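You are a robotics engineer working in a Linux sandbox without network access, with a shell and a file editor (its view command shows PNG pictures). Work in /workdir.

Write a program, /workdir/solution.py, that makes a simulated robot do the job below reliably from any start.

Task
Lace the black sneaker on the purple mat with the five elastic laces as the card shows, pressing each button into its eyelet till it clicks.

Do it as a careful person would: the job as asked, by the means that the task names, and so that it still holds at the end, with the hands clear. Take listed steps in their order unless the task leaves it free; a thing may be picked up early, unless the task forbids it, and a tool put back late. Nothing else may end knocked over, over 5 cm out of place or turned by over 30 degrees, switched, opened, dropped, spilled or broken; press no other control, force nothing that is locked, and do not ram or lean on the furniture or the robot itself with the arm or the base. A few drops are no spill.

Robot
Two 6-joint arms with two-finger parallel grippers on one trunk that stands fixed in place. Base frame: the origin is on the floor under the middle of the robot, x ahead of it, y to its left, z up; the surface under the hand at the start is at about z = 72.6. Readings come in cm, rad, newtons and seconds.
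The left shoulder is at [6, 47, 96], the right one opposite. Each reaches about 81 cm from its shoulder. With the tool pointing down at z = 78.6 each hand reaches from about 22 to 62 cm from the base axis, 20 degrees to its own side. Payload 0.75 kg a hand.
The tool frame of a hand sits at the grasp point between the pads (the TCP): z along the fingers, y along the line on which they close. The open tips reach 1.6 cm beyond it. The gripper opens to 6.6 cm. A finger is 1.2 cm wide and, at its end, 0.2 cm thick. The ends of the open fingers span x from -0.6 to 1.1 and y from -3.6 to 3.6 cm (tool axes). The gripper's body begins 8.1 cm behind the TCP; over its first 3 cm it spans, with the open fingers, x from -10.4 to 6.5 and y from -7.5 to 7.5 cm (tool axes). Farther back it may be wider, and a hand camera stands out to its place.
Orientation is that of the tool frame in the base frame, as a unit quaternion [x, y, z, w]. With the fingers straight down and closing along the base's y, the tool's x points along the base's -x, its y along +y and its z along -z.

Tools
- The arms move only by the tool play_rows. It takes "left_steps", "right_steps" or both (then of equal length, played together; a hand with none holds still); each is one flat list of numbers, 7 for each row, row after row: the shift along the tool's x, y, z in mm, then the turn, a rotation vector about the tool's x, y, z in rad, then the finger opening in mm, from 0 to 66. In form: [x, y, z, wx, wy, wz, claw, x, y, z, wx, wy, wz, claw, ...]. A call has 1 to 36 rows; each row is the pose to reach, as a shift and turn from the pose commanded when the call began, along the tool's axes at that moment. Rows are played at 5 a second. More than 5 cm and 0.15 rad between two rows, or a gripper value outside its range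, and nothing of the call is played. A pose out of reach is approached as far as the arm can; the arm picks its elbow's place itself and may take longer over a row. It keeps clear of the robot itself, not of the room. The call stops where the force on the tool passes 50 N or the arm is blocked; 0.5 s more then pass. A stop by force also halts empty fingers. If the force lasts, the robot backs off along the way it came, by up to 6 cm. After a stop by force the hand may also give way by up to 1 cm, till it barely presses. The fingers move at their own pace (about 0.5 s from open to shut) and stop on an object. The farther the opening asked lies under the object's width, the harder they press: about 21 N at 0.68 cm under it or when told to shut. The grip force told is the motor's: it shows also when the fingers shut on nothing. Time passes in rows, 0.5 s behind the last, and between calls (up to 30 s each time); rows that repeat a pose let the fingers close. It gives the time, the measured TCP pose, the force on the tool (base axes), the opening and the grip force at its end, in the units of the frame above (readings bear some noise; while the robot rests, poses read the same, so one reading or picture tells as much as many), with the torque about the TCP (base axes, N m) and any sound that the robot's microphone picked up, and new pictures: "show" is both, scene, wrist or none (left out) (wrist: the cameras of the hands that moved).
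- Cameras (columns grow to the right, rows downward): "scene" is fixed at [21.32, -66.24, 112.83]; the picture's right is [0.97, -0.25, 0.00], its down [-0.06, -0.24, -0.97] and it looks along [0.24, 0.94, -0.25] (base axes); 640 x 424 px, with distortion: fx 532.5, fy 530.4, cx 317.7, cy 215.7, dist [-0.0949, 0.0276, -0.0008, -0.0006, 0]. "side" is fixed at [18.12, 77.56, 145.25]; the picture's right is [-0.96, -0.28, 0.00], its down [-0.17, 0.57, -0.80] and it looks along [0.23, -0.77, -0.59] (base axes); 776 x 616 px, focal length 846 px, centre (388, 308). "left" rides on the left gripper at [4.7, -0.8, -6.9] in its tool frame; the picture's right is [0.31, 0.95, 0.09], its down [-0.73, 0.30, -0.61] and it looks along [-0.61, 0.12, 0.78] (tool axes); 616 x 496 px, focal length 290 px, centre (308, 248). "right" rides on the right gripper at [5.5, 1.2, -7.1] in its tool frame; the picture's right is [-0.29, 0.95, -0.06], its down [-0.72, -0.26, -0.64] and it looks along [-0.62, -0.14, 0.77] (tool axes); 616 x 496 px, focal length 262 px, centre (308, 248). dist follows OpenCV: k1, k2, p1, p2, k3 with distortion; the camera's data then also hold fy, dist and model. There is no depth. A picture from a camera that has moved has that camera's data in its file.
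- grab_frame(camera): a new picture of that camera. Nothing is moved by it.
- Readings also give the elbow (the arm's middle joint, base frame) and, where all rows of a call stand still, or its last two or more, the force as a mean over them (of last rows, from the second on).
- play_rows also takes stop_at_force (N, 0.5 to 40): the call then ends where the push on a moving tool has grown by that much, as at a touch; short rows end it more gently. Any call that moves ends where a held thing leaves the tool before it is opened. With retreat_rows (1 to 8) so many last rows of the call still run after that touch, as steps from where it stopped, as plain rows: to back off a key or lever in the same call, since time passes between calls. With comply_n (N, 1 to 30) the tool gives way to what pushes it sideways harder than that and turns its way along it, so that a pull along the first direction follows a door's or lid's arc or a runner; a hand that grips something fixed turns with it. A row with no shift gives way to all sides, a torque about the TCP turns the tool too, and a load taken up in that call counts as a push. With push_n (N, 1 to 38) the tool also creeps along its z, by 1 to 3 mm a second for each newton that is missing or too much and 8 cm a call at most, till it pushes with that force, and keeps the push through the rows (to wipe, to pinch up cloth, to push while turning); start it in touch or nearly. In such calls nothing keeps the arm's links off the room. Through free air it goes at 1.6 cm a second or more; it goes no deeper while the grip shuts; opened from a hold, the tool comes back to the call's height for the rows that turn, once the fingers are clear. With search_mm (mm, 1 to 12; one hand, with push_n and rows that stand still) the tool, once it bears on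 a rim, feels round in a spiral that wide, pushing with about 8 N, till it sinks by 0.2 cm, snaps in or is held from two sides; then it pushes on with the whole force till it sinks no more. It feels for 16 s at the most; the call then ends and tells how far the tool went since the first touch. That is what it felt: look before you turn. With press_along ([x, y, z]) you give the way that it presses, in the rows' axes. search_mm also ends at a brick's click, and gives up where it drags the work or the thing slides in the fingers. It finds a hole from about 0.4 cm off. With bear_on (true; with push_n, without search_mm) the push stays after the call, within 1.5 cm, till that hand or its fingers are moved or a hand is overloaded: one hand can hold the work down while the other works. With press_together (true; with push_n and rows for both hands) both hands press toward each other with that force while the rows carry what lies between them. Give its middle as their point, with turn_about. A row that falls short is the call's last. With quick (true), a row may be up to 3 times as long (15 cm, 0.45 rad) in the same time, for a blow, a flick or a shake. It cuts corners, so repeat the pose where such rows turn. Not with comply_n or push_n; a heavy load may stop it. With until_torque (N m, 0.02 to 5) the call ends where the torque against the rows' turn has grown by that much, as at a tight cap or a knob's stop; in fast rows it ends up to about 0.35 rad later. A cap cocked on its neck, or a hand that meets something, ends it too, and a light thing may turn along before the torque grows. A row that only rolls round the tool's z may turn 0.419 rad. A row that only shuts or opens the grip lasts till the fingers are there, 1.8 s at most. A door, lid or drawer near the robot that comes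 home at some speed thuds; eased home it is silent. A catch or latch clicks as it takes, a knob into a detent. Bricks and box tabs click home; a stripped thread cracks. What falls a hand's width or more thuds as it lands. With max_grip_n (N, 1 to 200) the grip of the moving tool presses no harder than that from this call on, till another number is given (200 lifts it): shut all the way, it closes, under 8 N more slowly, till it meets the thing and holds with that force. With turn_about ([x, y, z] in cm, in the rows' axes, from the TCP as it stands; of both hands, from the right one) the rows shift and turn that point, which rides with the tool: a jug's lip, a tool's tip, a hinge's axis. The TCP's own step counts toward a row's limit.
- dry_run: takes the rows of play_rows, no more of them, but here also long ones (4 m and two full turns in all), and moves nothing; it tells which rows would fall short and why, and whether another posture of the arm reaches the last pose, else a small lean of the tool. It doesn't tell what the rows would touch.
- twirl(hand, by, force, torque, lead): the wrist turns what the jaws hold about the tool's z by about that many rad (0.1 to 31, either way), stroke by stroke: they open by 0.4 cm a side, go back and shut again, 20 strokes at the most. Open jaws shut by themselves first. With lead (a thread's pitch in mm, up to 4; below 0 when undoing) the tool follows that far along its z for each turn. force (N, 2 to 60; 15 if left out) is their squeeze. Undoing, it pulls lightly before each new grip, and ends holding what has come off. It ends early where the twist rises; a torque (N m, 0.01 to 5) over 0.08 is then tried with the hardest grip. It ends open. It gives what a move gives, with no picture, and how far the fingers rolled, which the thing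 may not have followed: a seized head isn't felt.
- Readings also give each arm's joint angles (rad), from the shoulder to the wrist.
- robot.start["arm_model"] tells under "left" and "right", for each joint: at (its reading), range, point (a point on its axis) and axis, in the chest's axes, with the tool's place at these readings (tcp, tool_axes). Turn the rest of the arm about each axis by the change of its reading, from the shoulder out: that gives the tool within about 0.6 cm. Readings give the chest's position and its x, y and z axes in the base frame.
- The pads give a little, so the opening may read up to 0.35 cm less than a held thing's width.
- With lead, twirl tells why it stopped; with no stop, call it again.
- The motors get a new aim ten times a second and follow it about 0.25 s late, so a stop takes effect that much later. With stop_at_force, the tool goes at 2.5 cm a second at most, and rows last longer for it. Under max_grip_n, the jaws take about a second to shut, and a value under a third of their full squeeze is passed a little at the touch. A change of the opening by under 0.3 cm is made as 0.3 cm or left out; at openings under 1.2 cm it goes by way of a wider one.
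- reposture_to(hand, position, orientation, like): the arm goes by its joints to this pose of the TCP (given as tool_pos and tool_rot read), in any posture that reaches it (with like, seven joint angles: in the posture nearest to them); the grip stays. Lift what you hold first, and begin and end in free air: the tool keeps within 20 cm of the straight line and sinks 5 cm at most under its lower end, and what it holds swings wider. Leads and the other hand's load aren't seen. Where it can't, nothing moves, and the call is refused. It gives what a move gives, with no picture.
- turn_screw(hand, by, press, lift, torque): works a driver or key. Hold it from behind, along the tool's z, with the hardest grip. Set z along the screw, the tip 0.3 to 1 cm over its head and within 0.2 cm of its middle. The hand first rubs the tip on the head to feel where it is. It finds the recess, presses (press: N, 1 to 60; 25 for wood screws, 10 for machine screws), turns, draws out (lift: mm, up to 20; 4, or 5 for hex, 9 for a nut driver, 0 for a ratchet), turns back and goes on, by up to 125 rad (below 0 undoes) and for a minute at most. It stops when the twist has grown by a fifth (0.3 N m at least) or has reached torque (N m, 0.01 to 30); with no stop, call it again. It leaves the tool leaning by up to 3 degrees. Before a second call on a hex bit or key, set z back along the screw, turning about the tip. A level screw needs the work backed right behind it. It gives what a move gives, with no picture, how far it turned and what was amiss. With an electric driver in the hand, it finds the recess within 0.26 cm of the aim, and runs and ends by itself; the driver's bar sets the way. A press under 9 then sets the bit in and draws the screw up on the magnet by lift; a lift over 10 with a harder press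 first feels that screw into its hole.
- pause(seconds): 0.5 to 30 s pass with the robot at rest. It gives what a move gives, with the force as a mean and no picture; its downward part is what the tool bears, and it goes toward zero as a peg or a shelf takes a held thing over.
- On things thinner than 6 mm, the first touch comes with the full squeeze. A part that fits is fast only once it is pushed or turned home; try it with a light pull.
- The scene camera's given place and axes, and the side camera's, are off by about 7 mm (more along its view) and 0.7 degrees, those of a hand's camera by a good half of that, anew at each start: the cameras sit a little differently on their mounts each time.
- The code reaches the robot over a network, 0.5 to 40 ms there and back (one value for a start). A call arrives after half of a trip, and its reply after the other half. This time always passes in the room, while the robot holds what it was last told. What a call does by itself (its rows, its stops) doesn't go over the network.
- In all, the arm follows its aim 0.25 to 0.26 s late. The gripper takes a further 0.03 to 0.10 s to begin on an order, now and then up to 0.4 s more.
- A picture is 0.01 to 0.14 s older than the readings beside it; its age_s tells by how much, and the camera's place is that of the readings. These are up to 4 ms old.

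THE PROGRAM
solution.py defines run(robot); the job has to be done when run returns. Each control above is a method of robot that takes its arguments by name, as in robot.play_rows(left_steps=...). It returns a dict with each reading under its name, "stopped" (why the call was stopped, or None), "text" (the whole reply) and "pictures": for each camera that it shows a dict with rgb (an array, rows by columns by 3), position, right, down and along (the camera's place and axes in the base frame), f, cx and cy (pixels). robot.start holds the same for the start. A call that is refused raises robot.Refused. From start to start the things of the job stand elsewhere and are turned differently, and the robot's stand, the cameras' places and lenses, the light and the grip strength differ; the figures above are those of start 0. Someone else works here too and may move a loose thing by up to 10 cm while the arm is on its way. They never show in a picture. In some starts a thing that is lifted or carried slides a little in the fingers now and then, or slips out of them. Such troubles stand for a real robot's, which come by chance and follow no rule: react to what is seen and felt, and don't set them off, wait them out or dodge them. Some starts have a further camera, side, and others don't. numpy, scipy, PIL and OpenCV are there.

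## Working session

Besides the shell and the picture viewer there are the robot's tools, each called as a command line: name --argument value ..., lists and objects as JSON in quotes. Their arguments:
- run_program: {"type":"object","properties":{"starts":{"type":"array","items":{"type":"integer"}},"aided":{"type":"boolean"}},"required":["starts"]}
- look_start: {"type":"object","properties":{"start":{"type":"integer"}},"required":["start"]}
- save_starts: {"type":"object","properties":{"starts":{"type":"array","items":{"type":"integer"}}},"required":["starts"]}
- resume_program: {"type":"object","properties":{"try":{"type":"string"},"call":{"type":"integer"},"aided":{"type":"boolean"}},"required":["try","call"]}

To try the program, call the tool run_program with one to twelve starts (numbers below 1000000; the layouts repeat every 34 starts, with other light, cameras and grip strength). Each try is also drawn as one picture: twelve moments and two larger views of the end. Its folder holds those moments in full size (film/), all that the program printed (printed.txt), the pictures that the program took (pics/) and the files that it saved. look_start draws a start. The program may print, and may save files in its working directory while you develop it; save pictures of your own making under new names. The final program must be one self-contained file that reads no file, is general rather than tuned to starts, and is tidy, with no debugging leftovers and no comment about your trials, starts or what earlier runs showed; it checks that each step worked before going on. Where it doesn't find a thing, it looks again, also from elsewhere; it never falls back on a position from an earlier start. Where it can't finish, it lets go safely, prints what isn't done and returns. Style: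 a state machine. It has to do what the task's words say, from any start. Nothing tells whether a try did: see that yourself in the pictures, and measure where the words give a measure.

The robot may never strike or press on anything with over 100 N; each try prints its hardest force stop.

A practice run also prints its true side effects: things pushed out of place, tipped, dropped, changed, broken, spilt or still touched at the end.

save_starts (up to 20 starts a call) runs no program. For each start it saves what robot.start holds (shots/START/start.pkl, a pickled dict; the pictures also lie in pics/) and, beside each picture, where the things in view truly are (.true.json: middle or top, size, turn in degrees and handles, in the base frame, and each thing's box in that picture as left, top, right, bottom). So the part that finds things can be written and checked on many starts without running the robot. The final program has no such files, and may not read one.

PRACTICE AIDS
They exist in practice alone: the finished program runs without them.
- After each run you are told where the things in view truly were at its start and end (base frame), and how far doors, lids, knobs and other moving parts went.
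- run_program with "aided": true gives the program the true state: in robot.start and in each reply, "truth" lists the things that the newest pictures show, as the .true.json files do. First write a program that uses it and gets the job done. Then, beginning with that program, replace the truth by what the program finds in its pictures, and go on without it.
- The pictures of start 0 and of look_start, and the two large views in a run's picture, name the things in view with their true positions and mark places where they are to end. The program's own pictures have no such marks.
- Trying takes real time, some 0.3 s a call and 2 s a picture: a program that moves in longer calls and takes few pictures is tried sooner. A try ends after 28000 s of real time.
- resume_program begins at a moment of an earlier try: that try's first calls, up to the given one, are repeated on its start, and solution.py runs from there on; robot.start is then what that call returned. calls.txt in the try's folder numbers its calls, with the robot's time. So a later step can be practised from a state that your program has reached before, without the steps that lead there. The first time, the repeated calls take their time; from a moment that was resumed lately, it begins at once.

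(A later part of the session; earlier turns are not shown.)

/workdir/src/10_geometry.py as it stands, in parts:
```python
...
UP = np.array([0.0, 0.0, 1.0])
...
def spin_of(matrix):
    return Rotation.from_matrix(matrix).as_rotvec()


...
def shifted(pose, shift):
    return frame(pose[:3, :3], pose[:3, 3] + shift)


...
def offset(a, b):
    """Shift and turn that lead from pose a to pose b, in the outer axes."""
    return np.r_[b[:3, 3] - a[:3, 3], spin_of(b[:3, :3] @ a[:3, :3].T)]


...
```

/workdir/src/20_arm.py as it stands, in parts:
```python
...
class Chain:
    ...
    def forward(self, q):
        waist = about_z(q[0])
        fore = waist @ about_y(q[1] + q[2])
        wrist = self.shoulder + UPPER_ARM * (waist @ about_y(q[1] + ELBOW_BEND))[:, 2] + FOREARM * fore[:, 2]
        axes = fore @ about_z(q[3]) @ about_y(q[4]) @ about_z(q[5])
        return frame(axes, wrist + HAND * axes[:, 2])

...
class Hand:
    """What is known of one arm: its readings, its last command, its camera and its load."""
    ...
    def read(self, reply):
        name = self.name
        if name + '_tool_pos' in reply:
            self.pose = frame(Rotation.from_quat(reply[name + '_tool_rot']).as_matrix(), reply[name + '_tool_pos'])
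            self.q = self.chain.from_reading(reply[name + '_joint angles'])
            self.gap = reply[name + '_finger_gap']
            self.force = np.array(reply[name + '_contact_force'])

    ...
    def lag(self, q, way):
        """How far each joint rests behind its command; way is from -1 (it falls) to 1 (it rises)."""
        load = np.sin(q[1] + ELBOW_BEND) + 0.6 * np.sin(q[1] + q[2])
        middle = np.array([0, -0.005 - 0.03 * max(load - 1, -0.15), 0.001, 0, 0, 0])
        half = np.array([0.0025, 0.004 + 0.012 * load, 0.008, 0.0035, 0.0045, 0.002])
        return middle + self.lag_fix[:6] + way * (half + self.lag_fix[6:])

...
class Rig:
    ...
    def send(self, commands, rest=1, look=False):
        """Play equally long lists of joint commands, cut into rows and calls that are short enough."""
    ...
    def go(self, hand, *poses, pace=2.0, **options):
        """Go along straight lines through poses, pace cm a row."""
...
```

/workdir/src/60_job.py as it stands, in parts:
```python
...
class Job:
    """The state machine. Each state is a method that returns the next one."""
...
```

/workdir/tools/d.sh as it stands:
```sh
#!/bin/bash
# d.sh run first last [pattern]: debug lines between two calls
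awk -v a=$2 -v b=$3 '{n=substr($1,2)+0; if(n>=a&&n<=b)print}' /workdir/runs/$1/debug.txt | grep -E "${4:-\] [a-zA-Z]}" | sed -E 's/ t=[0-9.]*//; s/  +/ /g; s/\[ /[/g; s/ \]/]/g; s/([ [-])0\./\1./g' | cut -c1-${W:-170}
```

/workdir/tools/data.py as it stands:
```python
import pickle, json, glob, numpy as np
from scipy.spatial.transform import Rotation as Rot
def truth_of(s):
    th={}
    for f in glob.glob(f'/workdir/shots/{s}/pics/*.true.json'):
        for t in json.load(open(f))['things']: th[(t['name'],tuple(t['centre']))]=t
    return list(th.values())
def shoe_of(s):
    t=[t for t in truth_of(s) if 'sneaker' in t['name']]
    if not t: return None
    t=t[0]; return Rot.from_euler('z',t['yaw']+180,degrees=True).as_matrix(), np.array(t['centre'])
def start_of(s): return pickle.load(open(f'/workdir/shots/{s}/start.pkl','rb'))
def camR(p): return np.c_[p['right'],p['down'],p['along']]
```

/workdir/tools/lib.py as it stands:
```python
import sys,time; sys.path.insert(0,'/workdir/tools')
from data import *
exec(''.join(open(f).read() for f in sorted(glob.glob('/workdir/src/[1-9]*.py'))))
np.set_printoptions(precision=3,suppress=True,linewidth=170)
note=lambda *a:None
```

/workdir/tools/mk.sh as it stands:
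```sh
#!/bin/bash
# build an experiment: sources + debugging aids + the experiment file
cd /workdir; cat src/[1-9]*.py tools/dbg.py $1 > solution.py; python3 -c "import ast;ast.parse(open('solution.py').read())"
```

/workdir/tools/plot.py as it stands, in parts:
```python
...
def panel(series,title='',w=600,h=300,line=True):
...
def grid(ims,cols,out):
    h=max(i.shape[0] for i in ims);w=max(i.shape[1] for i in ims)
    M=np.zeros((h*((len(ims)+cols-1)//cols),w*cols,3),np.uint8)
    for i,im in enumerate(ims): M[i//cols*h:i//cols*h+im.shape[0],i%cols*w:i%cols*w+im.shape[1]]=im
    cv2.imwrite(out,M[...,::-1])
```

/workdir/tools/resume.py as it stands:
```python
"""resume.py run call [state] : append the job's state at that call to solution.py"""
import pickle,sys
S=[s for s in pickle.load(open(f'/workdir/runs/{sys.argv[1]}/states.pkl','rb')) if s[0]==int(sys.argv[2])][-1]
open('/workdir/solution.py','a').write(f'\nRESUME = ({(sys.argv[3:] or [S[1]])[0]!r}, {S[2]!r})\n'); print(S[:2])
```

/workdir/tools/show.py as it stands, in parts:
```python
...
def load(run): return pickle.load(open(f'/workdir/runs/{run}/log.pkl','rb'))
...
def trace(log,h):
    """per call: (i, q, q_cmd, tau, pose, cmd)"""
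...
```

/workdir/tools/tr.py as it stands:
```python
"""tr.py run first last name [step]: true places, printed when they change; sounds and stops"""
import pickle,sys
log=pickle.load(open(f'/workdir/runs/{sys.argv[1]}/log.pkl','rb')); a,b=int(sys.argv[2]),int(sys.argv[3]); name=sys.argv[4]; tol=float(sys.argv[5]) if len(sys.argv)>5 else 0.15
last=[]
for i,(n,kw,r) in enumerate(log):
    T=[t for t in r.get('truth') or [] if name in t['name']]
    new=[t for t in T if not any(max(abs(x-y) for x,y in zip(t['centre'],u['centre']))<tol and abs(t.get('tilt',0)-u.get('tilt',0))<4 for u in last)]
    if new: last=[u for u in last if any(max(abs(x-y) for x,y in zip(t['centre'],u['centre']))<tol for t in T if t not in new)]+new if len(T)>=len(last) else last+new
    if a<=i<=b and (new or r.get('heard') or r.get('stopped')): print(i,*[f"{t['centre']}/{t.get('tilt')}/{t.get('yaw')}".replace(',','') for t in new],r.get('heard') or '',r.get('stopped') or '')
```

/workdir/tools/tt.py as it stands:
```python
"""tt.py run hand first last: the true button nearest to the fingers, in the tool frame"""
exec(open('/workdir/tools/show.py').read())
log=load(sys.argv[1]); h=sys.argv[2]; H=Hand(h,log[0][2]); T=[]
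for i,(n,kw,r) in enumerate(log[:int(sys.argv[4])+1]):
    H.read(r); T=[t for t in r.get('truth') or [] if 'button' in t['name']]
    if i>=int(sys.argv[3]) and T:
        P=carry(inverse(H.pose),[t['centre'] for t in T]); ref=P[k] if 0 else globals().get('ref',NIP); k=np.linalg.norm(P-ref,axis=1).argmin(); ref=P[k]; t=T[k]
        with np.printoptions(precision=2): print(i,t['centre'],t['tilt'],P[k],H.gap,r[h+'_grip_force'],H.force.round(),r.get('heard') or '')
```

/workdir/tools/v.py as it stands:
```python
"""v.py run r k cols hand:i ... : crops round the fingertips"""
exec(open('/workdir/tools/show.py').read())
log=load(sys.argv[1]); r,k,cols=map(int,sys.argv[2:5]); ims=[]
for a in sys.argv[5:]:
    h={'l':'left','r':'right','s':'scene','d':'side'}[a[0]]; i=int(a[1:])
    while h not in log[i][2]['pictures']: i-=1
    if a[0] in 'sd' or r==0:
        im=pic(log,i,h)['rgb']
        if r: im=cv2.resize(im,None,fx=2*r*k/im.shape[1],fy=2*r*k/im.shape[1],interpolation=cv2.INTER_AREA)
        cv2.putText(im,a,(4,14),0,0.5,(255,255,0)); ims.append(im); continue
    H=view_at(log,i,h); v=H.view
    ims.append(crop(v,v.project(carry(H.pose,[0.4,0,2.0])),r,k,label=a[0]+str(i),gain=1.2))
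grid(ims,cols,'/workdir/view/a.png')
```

```bash
cd /workdir && tools/d.sh 022_start36 226 261 'grasped|touch|push|lift|STATE|held left|carry'; python3 tools/tt.py 022_start36 left 241 284 | cut -c1-60 | awk 'NR%2'; python3 tools/tt.py 022_start41 left 62 93 | cut -c1-60 | awk 'NR%3==1';  python3 tools/tr.py 022_start41 0 94 sneaker 0.1;  python3 tools/v.py 022_start41 60 3 5 l62 l67 l79 l84 l93; cp view/a.png view/b.png;  python3 tools/v.py 022_start36 60 3 5 l243 l249 l251 l254 l260 l267 l270 l273 l276 l283; python3 -c "
import cv2,numpy as np; cv2.imwrite('view/a.png',np.vstack([cv2.imread('view/b.png'),cv2.imread('view/a.png')]))"
```

```text
[229] grasped left .98 [.45 . 1.2] [. 21.77 .]
[229] held left .98 [.33 . 1.07] 21.77 [.78 . 2.21] .584
[230] STATE offer
[232] STATE catch
[238] grasped right .94 [.28 -. 1.21] [. 21.49 .]
[240] STATE carry
[241] held left .98 [.33 -.03 1.07] 21.77 [.78 -.03 2.21] .597
[242] held left .98 [.33 .03 1.07] 21.77 [.78 .03 2.21] .661
[243] held left .98 [.35 .03 1.09] 21.77 [.8 .03 2.22] .668
[243] carry [. -2. 4.] [-1.22 .97 .86 .5 .8 -.8] [.41 .61 1.68 .81 1.23 -.12] 1.981
[243] STATE press
[244] held left .98 [.33 .03 1.07] 21.77 [.78 .03 2.21] .755
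[245] held left .98 [.35 . 1.09] 21.77 [.8 . 2.22] .781
[246] touch [-.17 -.01] [.04 .08 -.26] [. .]
[247] touch [-.11 .05] [.02 .11 -.17] wrist [. .]
[248] touch [. .04] [.13 .09 -.16] wrist [. .]
[249] touch [-.33 -.28] [-.05 -.15 -.35] [. .]
[250] push2 [-.22 .15 .09] [-2.1 8.1 4.3] .095 .807
[251] push6 [-.28 .07 .17] [-6. 16.3 10.5] .001 .785
[252] push10 [-.29 .02 .18] [-9.3 19.3 14.6] .025 .784
[253] push14 [-.3 .01 .22] [-9.4 18.7 17.6] .001 .747
[254] push18 [-.32 .01 .27] [-4.8 5.3 21.3] -.046 .736
[255] lift 1 .974 [1.4 -3. -5.7]
[255] held left .98 [.27 .03 1.] 21.77 [.72 .03 2.13] .821
[256] held left .98 [.27 . 1.] 27.5 [.83 . 2.08] .735
[257] held left .98 [.25 . .98] 27.5 [.81 . 2.06] .775
[258] touch [-.16 -.03] [.06 .07 -.27] wrist [. .]
[259] touch [-.27 -.08] [.04 .07 -.38] wrist [. .]
[260] touch [-.45 -.22] [-.13 -.07 -.39] [. .]
[261] touch [.02 .26] [.03 .26 -.] [. .]
241 [35.6, -15.3, 86.2] 23 [0.69 0.85 1.75] 0.98 21.1 [-6. 1
243 [36.3, -13.5, 82.5] 18 [0.77 0.77 1.74] 0.98 20.6 [ 2. -
245 [36.0, -13.5, 81.0] 18 [0.72 0.76 1.77] 0.98 20.8 [ 1. -
247 [36.1, -13.3, 80.7] 18 [0.77 0.78 1.69] 0.98 21.0 [  6. 
249 [36.2, -13.5, 80.9] 18 [0.79 0.83 1.7 ] 0.98 20.9 [-7. 1
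251 [36.5, -13.4, 80.5] 12 [0.74 0.78 1.64] 0.98 20.7 [-6. 1
253 [36.5, -13.4, 80.5] 11 [0.78 0.8  1.57] 0.98 20.5 [-9. 1
255 [36.6, -13.6, 81.6] 11 [0.71 0.8  1.48] 0.98 21.1 [ 1. -
257 [36.0, -13.1, 80.6] 12 [0.8  0.88 1.65] 0.98 20.8 [ 2. -
259 [36.1, -13.4, 80.9] 13 [0.78 0.85 1.66] 0.98 21.1 [-4. 1
261 [36.1, -13.2, 80.5] 13 [0.81 0.88 1.65] 0.98 20.9 [0. 4.
263 [36.1, -13.5, 80.8] 13 [0.71 0.85 1.57] 0.98 20.7 [-2.  
265 [36.1, -13.5, 80.8] 13 [0.71 0.85 1.57] 0.98 21.1 [-3.  
267 [36.2, -13.5, 80.8] 13 [0.81 0.83 1.6 ] 0.98 20.5 [ 0. -
269 [36.3, -13.4, 80.5] 11 [0.77 0.9  1.5 ] 0.98 21.2 [-2. -
271 [36.3, -13.5, 80.5] 7 [0.78 0.84 1.43] 0.98 21.2 [-7. 13
273 [36.4, -13.5, 80.5] 5 [0.44 0.9  1.08] 0.99 20.8 [-9. 16
275 [35.6, -13.0, 82.7] 5 [0.47 0.84 1.16] 0.98 20.9 [  6. -
277 [36.1, -13.6, 81.8] 7 [0.43 0.9  1.22] 0.98 21.2 [-6. 16
279 [36.0, -13.4, 81.7] 6 [0.52 0.89 1.17] 0.98 20.9 [-1.  2
281 [36.1, -13.4, 81.6] 6 [0.49 0.87 1.16] 0.98 20.9 [-1.  2
283 [36.3, -13.1, 80.4] 6 [0.41 0.91 1.12] 0.99 21.1 [-2.  1
62 [45.2, -3.0, 82.8] 33 [ 0.71 -0.39  1.48] 0.95 32.9 [-5. 
65 [45.2, -3.3, 82.7] 33 [ 0.7  -0.43  1.49] 0.95 33.3 [-11.
68 [45.2, -3.5, 82.6] 33 [ 0.71 -0.49  1.41] 0.95 32.6 [  8.
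71 [45.1, -3.3, 82.6] 32 [ 0.69 -0.47  1.44] 0.95 32.7 [  2.
74 [45.2, -3.4, 82.6] 32 [ 0.75 -0.46  1.46] 0.95 33.1 [-3. 
77 [45.2, -3.5, 82.6] 32 [ 0.8  -0.45  1.46] 0.95 33.3 [-3. 
80 [45.2, -3.5, 82.6] 33 [ 1.88 -0.39  3.21] 0.0 26.1 [ 10. 
83 [45.2, -3.5, 82.6] 33 [ 1.5  -0.55  2.28] 0.0 26.1 [-7. 1
86 [45.3, -3.6, 82.7] 22 [ 1.44 -0.37  2.12] 0.0 25.8 [-10. 
89 [45.3, -3.7, 82.6] 18 [ 1.47 -0.3   2.23] 0.0 25.7 [-7. 1
92 [45.3, -3.7, 82.6] 19 [ 1.41 -0.32  2.23] 0.0 26.5 [-10. 
0 [42.8 -5.7 78.1]/0/175.0  
33 [42.9 -5.7 78.1]/0/175.0  
46 [42.9 -5.9 78.1]/0/175.0  
63 [43.0 -5.9 78.1]/0/175.0  
67 [43.0 -6.1 78.1]/0/175.0  
70 [42.9 -5.9 78.1]/0/176.0  
72 [43.0 -6.0 78.1]/0/176.0  
76 [43.1 -6.1 78.1]/0/176.0  
```

View /workdir/view/a.png

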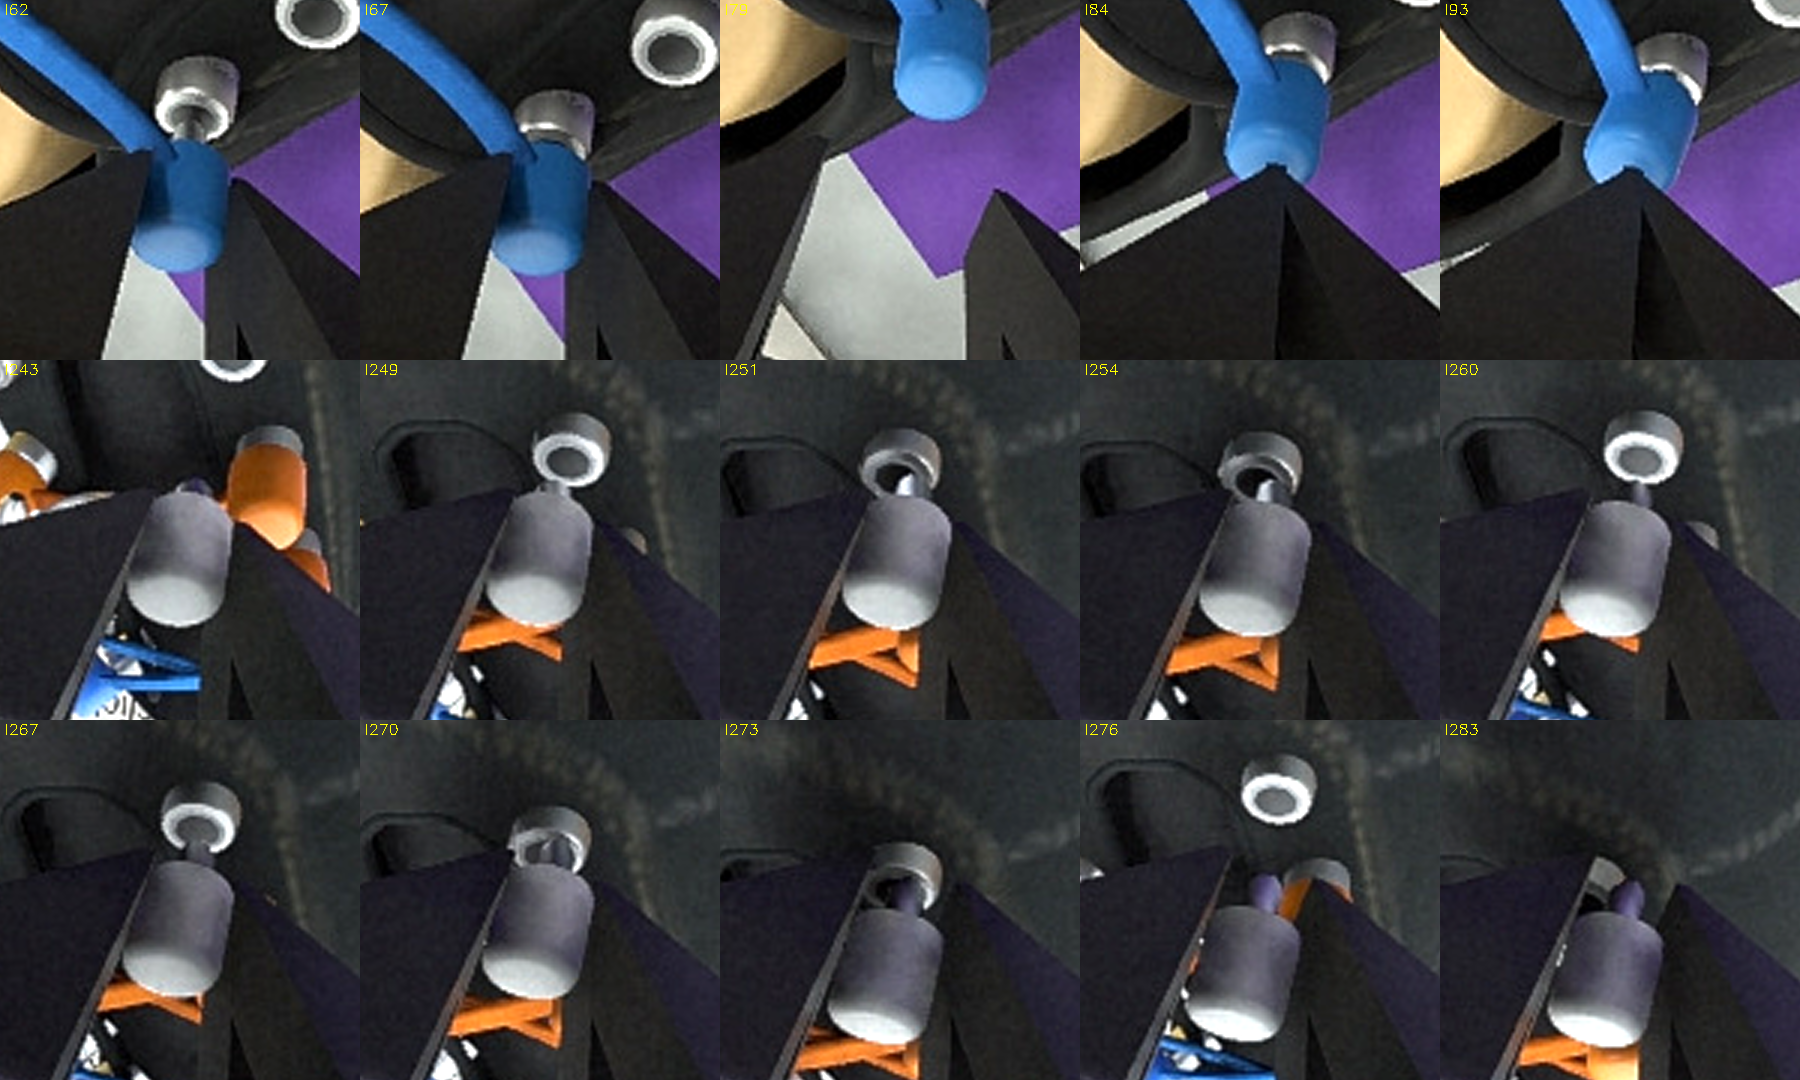

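```bash
cd /workdir && cat > /tmp/a.py <<'E'
exec(open('/workdir/tools/show.py').read())
for run in sorted(os.listdir('runs')):
    if not os.path.exists(f'runs/{run}/log.pkl') or run<'009': continue
    log=load(run); out=[]; g=0
    for i,(n,kw,r) in enumerate(log):
        if not isinstance(r,dict): continue
        for h in ('left','right'):
            if 0.9<r.get(h+'_finger_gap',0)<1.05: g=r[h+'_grip_force']
        if 'snap' in str(r.get('heard')):
            h='left' if 'left_steps' in kw else 'right'; out.append(round(log[i-1][2].get(h+'_contact_force',[0,0,0])[2]))
    if out: print(run,g,out)
log=load('022_start36'); T={t[0]:t for t in trace(log,'left')}
for i in [*range(244,251),*range(256,269)]:
    _,q,qc,tau,pose,cmd=T[i]; q0=T[i-1][1]
    print(i,'moved',np.round((q-q0)*1000).astype(int),'dcmd',np.round((qc-T[i-1][2])*1000).astype(int),'lag',np.round((qc-q)*1000).astype(int),'tau',np.round(-tau,1))
E
python3 /tmp/a.py
```

```text
Traceback (most recent call last):
  File "/tmp/a.py", line 2, in <module>
    for run in sorted(os.listdir('runs')):
                      ^^
NameError: name 'os' is not defined. Did you forget to import 'os'?
```

```bash
cd /workdir && sed -i 's/^import sys,time;/import sys,time,os,re;/' tools/lib.py && python3 /tmp/a.py
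```

```text
011_start9 21.2 [12]
016_start9 20.6 [7, 14, 14, 16, 16, 15, 13, 15, 14, 14]
017_start35 33.5 [18, 17]
017_start36 20.3 [10, 16, 12, 12]
017_start38 33.1 [21, 27, 28]
017_start41 33.2 [20, 24, 22, 23, 21, 26, 25]
017_start45 32.8 [23, 17, 17, 24, 25, 27, 21, 22, 25, 15]
017_start63 33.4 [6, 9, 13, 10, 8, 8, 10, 9, 9, 11]
018_start35 33.0 [31, 15, 15, 17, 15, 15, 14, 15, 20, 15]
018_start36 21.0 [10]
018_start38 33.1 [17, 22, 23, 22, 22, 21, 18, 25, 24, 25]
018_start41 33.1 [20, 21, 21, 21, 23, 24, 24, 27, 22, 23]
020_start36 21.0 [18, 14, 10, 11]
020_start41 32.8 [23, 19, 25]
022_start36 21.2 [11, 11, 13, 11, 11, 10, 11, 10]
244 moved [  0  17  13 -14   5   7] dcmd [ -2  22  11 -21   5  16] lag [-1  3 15 -2 -8  0] tau [-0.6  1.2 -0.9 -0.1 -1.1 -0. ]
245 moved [  0   0   1   6 -28  -5] dcmd [  3   3  -7   4 -28  -8] lag [ 2  6  6 -5 -8 -2] tau [ 0.6  2.7  2.2 -0.2  0.8  0. ]
246 moved [ 3  2  4  0 -7 -2] dcmd [ 3  5  5  4 -7  0] lag [ 2  9  7  0 -8  0] tau [ 0.8  2.1  1.9 -0.1  0.7  0. ]
247 moved [ 0  0  3  0 -1  4] dcmd [  0 -30  -6 -11   5   7] lag [  1 -21  -2 -11  -2   3] tau [ 0.7  1.   3.5 -0.3  2.6  0. ]
248 moved [ 0  0  0 -7 -2 12] dcmd [ 0  0  3  2 -8  2] lag [  1 -21   1  -2  -7  -7] tau [ 1.4 -0.3  1.3  0.   1.2 -0. ]
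249 moved [ 2  0 -5  3 -5  0] dcmd [  3  32 -14   2 -11   6] lag [  2  11  -7  -3 -13  -1] tau [-0.9 -1.2 -4.   0.4 -3.1  0.1]
250 moved [ 3  5  0 -3  1  7] dcmd [ 1  2 10 -2 14  2] lag [ 0  9  3 -1  0 -6] tau [-1.1  1.8 -0.4 -0.1 -1.1  0.1]
256 moved [-19 -14  12  23  42 -54] dcmd [-16  -9  22  16  43 -52] lag [  4 -39   9 -12  -5   8] tau [ 1.1 -0.   4.  -0.1  3.7  0.1]
257 moved [ -7  11  34  82 -48 -71] dcmd [-12  57  29  87 -46 -75] lag [-1  7  3 -7 -3  4] tau [ 0.   3.3  2.7 -0.4  0.9  0. ]
258 moved [  0   0  -2   5 -10   0] dcmd [  2 -25  -3  10 -21 -10] lag [  1 -18   2  -2 -14  -6] tau [-0.5 -2.1 -3.   0.3 -1.8 -0.1]
259 moved [ 0  0 -4  0  5  2] dcmd [ 0  0 -2 -9 11 12] lag [  1 -18   4 -10  -8   5] tau [-0.8 -2.1 -3.4  0.4 -2.1 -0. ]
260 moved [  0   0   2   7  -8 -11] dcmd [ -1  26   0  10  -6 -10] lag [ 1  8  2 -7 -6  6] tau [ 0.1  2.2  1.2 -0.1  0.1  0. ]
261 moved [ 0  0 12  4 -2 -3] dcmd [ -3  -7  11   6   6 -12] lag [-3  0  1 -6  3 -3] tau [-1.   0.5 -0.2 -0.2 -0.3 -0. ]
262 moved [  0   0  -7  -2 -11   1] dcmd [  3 -16  -3   0 -21   5] lag [  1 -16   6  -4  -8   1] tau [ 0.5  0.5  1.1 -0.   0.6  0. ]
263 moved [  2   0   0 -10   6  14] dcmd [ 0  0 -7 -8 15  6] lag [ -1 -16  -1  -2   1  -7] tau [-0.7 -2.  -2.2  0.2 -1.1 -0. ]
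264 moved [0 0 0 0 0 0] dcmd [ 2  0  0 -8 -1 12] lag [  1 -16  -1 -10   0   6] tau [-0.8 -1.4 -1.9  0.1 -1.  -0. ]
265 moved [0 0 0 0 0 0] dcmd [0 0 0 0 0 0] lag [  1 -16  -1 -10   0   6] tau [ 0.4 -1.3 -1.7  0.3 -0.7 -0.1]
266 moved [0 0 0 0 0 0] dcmd [0 0 0 0 0 0] lag [  1 -16  -1 -10   0   6] tau [-0.3 -1.7 -2.1  0.2 -1.  -0. ]
267 moved [ 2  0 -1 -2 -4  6] dcmd [  1  25   4   8 -10  -8] lag [ 0  9  4  0 -6 -8] tau [ 0.7  2.6  1.9 -0.1  0.6  0.1]
268 moved [  3   3   0 -12   4  17] dcmd [  3   5  -3 -13   4  15] lag [  0  11   1  -1  -6 -10] tau [-1.2  0.4 -2.8  0.1 -2.5 -0. ]
```

```bash
cd /workdir && cat > /tmp/a.py <<'E'
exec(open('/workdir/tools/show.py').read())
from plot import panel
log=load('018_start35'); h='left'; T=trace(log,h); H=Hand(h,log[0][2]); R=[]
for a,b in zip(T,T[1:]):
    i,q,qc,tau,pose,cmd=b
    if h+'_steps' in log[i][1] and abs(qc-q)[1]<0.03 and (qc-q)[1]<0.017: R.append((i,q-a[1],qc-q,offset(H.chain.forward(q),pose),qc-a[2],np.array(log[i][1][h+'_steps'][-7:]),spin_of(pose[:3,:3].T@cmd[:3,:3])))
I,M,L,E,D,W,RO=[np.array(x) for x in zip(*R)]
print('fk-pose',E.std(0))
c=lambda x:np.clip(x*1000,-40,40)
P=[panel([(c(M[:,j]),L[:,j]*1000)],f'lag{j+1} vs moved',400,260,False) for j in range(6)]
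P+=[panel([(L[:,3]*1000,L[:,5]*1000)],'lag6 vs lag4',400,260,False),panel([(I,L[:,3]*1000)],'lag4 vs call',400,260,False)]
grid(P,4,'view/a.png')
E
python3 /tmp/a.py
```

```text
fk-pose [0.033 0.028 0.039 0.001 0.001 0.001]
```

View /workdir/view/a.png

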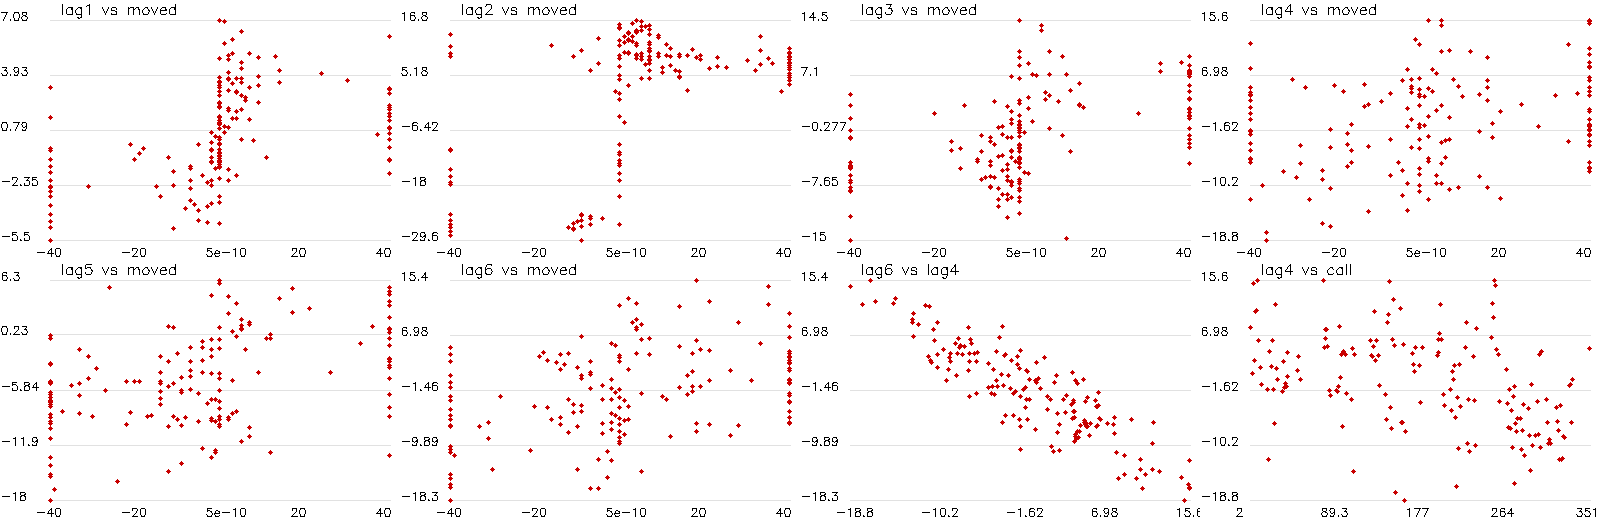

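```bash
cd /workdir && cat > tools/x1.py <<'E'

def press(self):
    rig, hand = self.rig, self.hand
    rig.go(hand, shifted(hand.pose, 1.5 * UP))
    c = hand.q + hand.lag(hand.q, 0)
    rig.send({hand: [c]})
    for d in ([0,0,0,2,0,-1.6],[0,0,0,0,1.5,0],[1,0,0,0,0,0],[0,0,1.5,0,0,0],[0,2,0,0,0,0]):
        for s in (1, -1):
            for _ in range(16):
                c = c + s * np.array(d) / 1000
                rig.send({hand: [c]})
    rng = np.random.default_rng(0)
    for _ in range(60):
        rig.send({hand: [c + rng.normal(size=6) * [4, 10, 7, 10, 10, 10] / 1000]})
    return None
Job.press = press
MOST_SETBACKS = -5
E
tools/mk.sh tools/x1.py && python3 tools/resume.py 022_start41 24
```

```text
(24, 'press')
```

resume_program --try "022_start41" --call 24

```text
start 41: the program ran to its end; ended at 279 s after 224 calls; force stops 0; side effects: blue lace a is still touched; blue lace b is still touched; blue lace is still touched; picture: runs/023_start41/film.png
truly, at the start (base frame, cm): white elastic lace middle [42.0, 13.0, 74.8]; white lace button middle [41.8, 15.1, 74.6], turned -85.0 degrees; white lace button middle [42.2, 10.9, 74.6], turned -85.0 degrees; orange elastic lace middle [35.0, 12.4, 74.8]; orange lace button middle [34.8, 14.9, 74.6], turned -85.0 degrees; orange lace button middle [35.2, 9.9, 74.6], turned -85.0 degrees; orange elastic lace middle [45.5, 13.3, 74.8]; orange lace button middle [45.3, 15.8, 74.6], turned -85.0 degrees; orange lace button middle [45.7, 10.7, 74.6], turned -85.0 degrees; blue elastic lace middle [49.0, 13.5, 74.8]; blue lace button middle [48.7, 16.3, 74.6], turned -85.0 degrees; blue lace button middle [49.2, 10.8, 74.6], turned -85.0 degrees; blue elastic lace middle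 [38.5, 12.7, 74.8]; blue lace button middle [38.3, 15.4, 74.6], turned -85.0 degrees; blue lace button middle [38.7, 10.0, 74.6], turned -85.0 degrees; lasted sneaker middle [42.8, -5.7, 78.1], turned 175.0 degrees
truly, at the end (base frame, cm): white elastic lace middle [41.9, 13.1, 74.8]; white lace button middle [41.8, 15.2, 74.6], turned -86.0 degrees; white lace button middle [42.1, 11.0, 74.6], turned -86.0 degrees; orange elastic lace middle [35.0, 12.6, 74.8]; orange lace button middle [34.8, 15.1, 74.6], turned -86.0 degrees; orange lace button middle [35.2, 10.0, 74.6], turned -86.0 degrees; orange elastic lace middle [45.4, 13.4, 74.8]; orange lace button middle [45.2, 15.9, 74.6], turned -86.0 degrees; orange lace button middle [45.6, 10.8, 74.6], turned -86.0 degrees; blue elastic lace middle [48.9, 13.6, 74.8]; blue lace button middle [48.7, 16.3, 74.6], turned -86.0 degrees; blue lace button middle [49.1, 10.9, 74.6], turned -86.0 degrees; blue elastic lace middle [44.4, -4.7, 85.6]; blue lace button middle [45.1, -1.9, 85.8], turned -66.0 degrees; blue lace button middle [43.7, -7.5, 85.2], turned 33.0 degrees; lasted sneaker middle [42.8, -5.7, 78.1], turned 175.0 degrees
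```

```bash
cd /workdir && cat > /tmp/a.py <<'E'
exec(open('/workdir/tools/show.py').read())
from plot import panel
log=load('023_start41'); h='left'; T=trace(log,h)[3:]
Q=np.array([t[1] for t in T]); C=np.array([t[2] for t in T]); I=np.arange(len(T))
P=[panel([(I[:165],(C[:165,j]-C[0,j])*1000),(I[:165],(Q[:165,j]-Q[0,j])*1000)],f'joint {j+1}',800,230) for j in range(6)]
grid(P,2,'view/a.png')
E
python3 /tmp/a.py
```

```text
(no output)
```

View /workdir/view/a.png

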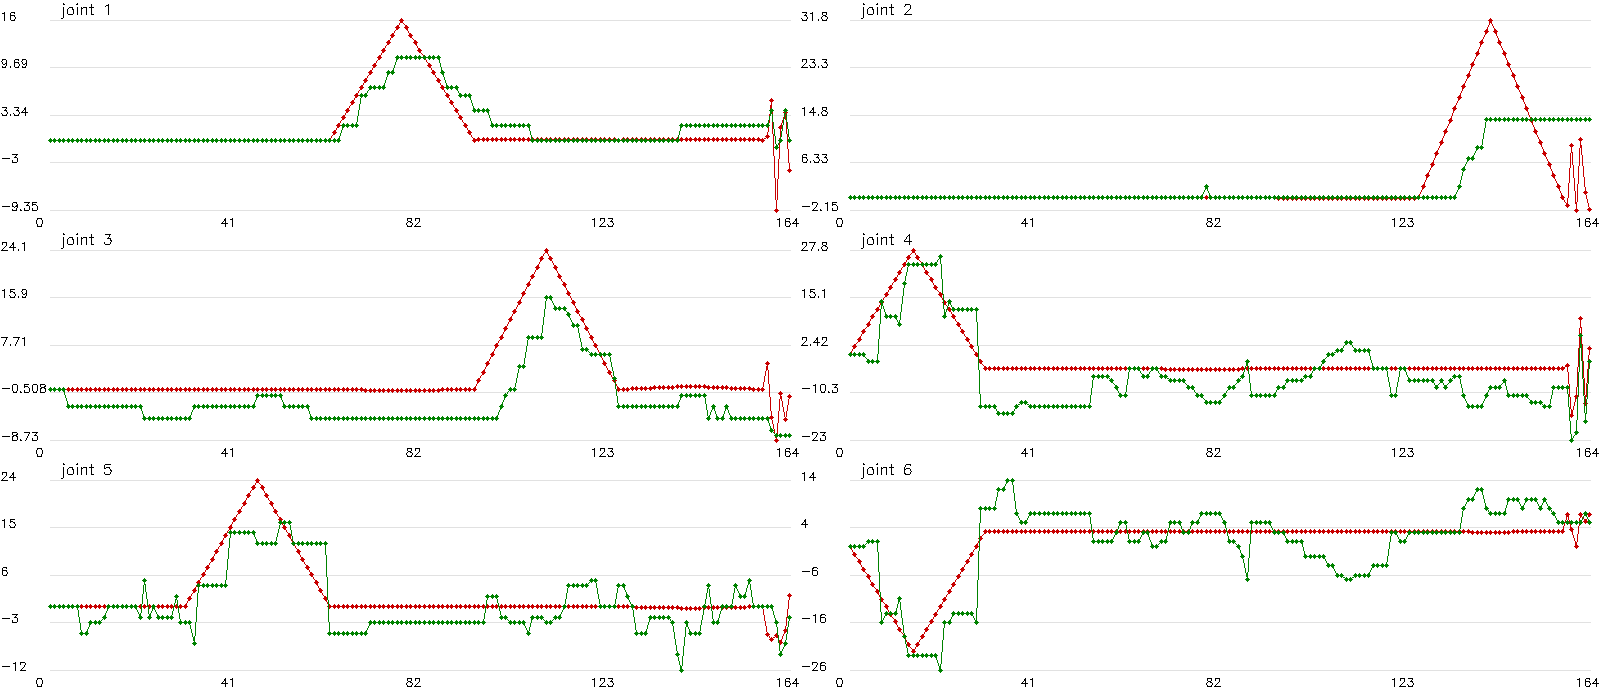

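```bash
cd /workdir && cat > /tmp/a.py <<'E'
exec(open('/workdir/tools/show.py').read())
import warnings; warnings.simplefilter('ignore')
log=load('023_start41'); h='left'; T=trace(log,h)[3:]
Q=np.array([t[1] for t in T]); C=np.array([t[2] for t in T]); L=(C-Q)*1000
R=Rotation.from_matrix([t[5][:3,:3] for t in T])
y=(L[:,3]-L[:,5])/2; y-=y.mean(); z=L[:,4]-L[:,4].mean()
F={'rv':R.as_rotvec(),'q':R.as_quat(canonical=True),'m':R.as_matrix().reshape(-1,9),'xyz':R.as_euler('xyz'),'XYZ':R.as_euler('XYZ'),'ZYZ':R.as_euler('ZYZ'),'rel':(R[0].inv()*R).as_rotvec()}
out=[]
for n,f in F.items():
    for k in range(f.shape[1]):
        D=1/np.arange(40,400,1.0); E=np.exp(2j*np.pi*f[:,k][None]/D[:,None])
        for nm,v in (('46',y),('5',z)):
            p=abs(E@v)/len(v)/v.std(); out.append((round(p.max(),2),n,k,nm,round(D[p.argmax()],5)))
print(*sorted(out)[::-1][:10],sep='\n')
print(np.c_[(C[:66,3]-C[0,3]),Q[:66,3]-Q[0,3],C[:66,4]-C[0,4],Q[:66,4]-Q[0,4]].T.__mul__(1000).round().astype(int))
E
python3 /tmp/a.py
```

```text
(np.float64(0.26), 'm', 4, '5', np.float64(0.01099))
(np.float64(0.22), 'rv', 0, '5', np.float64(0.0087))
(np.float64(0.22), 'ZYZ', 0, '5', np.float64(0.01923))
(np.float64(0.21), 'rel', 1, '46', np.float64(0.00862))
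(np.float64(0.21), 'ZYZ', 2, '5', np.float64(0.00806))
(np.float64(0.21), 'XYZ', 2, '5', np.float64(0.01515))
(np.float64(0.2), 'm', 1, '5', np.float64(0.01471))
(np.float64(0.19), 'rel', 2, '46', np.float64(0.00286))
(np.float64(0.19), 'm', 5, '5', np.float64(0.02326))
(np.float64(0.19), 'm', 3, '46', np.float64(0.00467))
[[  0   2   4   6   8  10  12  14  16  18  20  22  24  26  28  26  24  22  20  18  16  14  12  10   8   6   4   2   0  -2  -4  -4  -4  -4  -4  -4  -4  -4  -4  -4  -4
   -4  -4  -4  -4  -4  -4  -4  -4  -4  -4  -4  -4  -4  -4  -4  -4  -4  -4  -4  -4  -4  -4  -4  -4  -4]
 [  0   0   0   0  -2  -2  -2  14  10  10  10   8  19  24  24  24  24  24  24  24  26  10  14  12  12  12  12  12  12 -14 -14 -14 -14 -16 -16 -16 -16 -14 -13 -13 -14
  -14 -14 -14 -14 -14 -14 -14 -14 -14 -14 -14 -14 -14  -6  -6  -6  -6  -7  -9 -11 -11  -4  -4  -4  -6]
 [  0   0   0   0   0   0   0   0   0   0   0   0   0   0   0   0   0   0   0   0   0   0   0   0   0   0   0   0   0   0   0   2   3   5   6   8   9  11  12  14  15
   17  18  20  21  23  24  23  21  20  18  17  15  14  12  11   9   8   6   5   3   2   0   0   0   0]
 [  0   0   0   0   0   0   0  -5  -5  -3  -3  -3  -2   0   0   0   0   0   0   0  -2   5  -2   0  -2  -2  -2  -2   2  -3  -3  -3  -7   4   4   4   4   4   4   4  14
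   14  14  14  14  14  12  12  12  12  12  16  16  16  12  12  12  12  12  12  12  12  -5  -5  -5  -5]]
```

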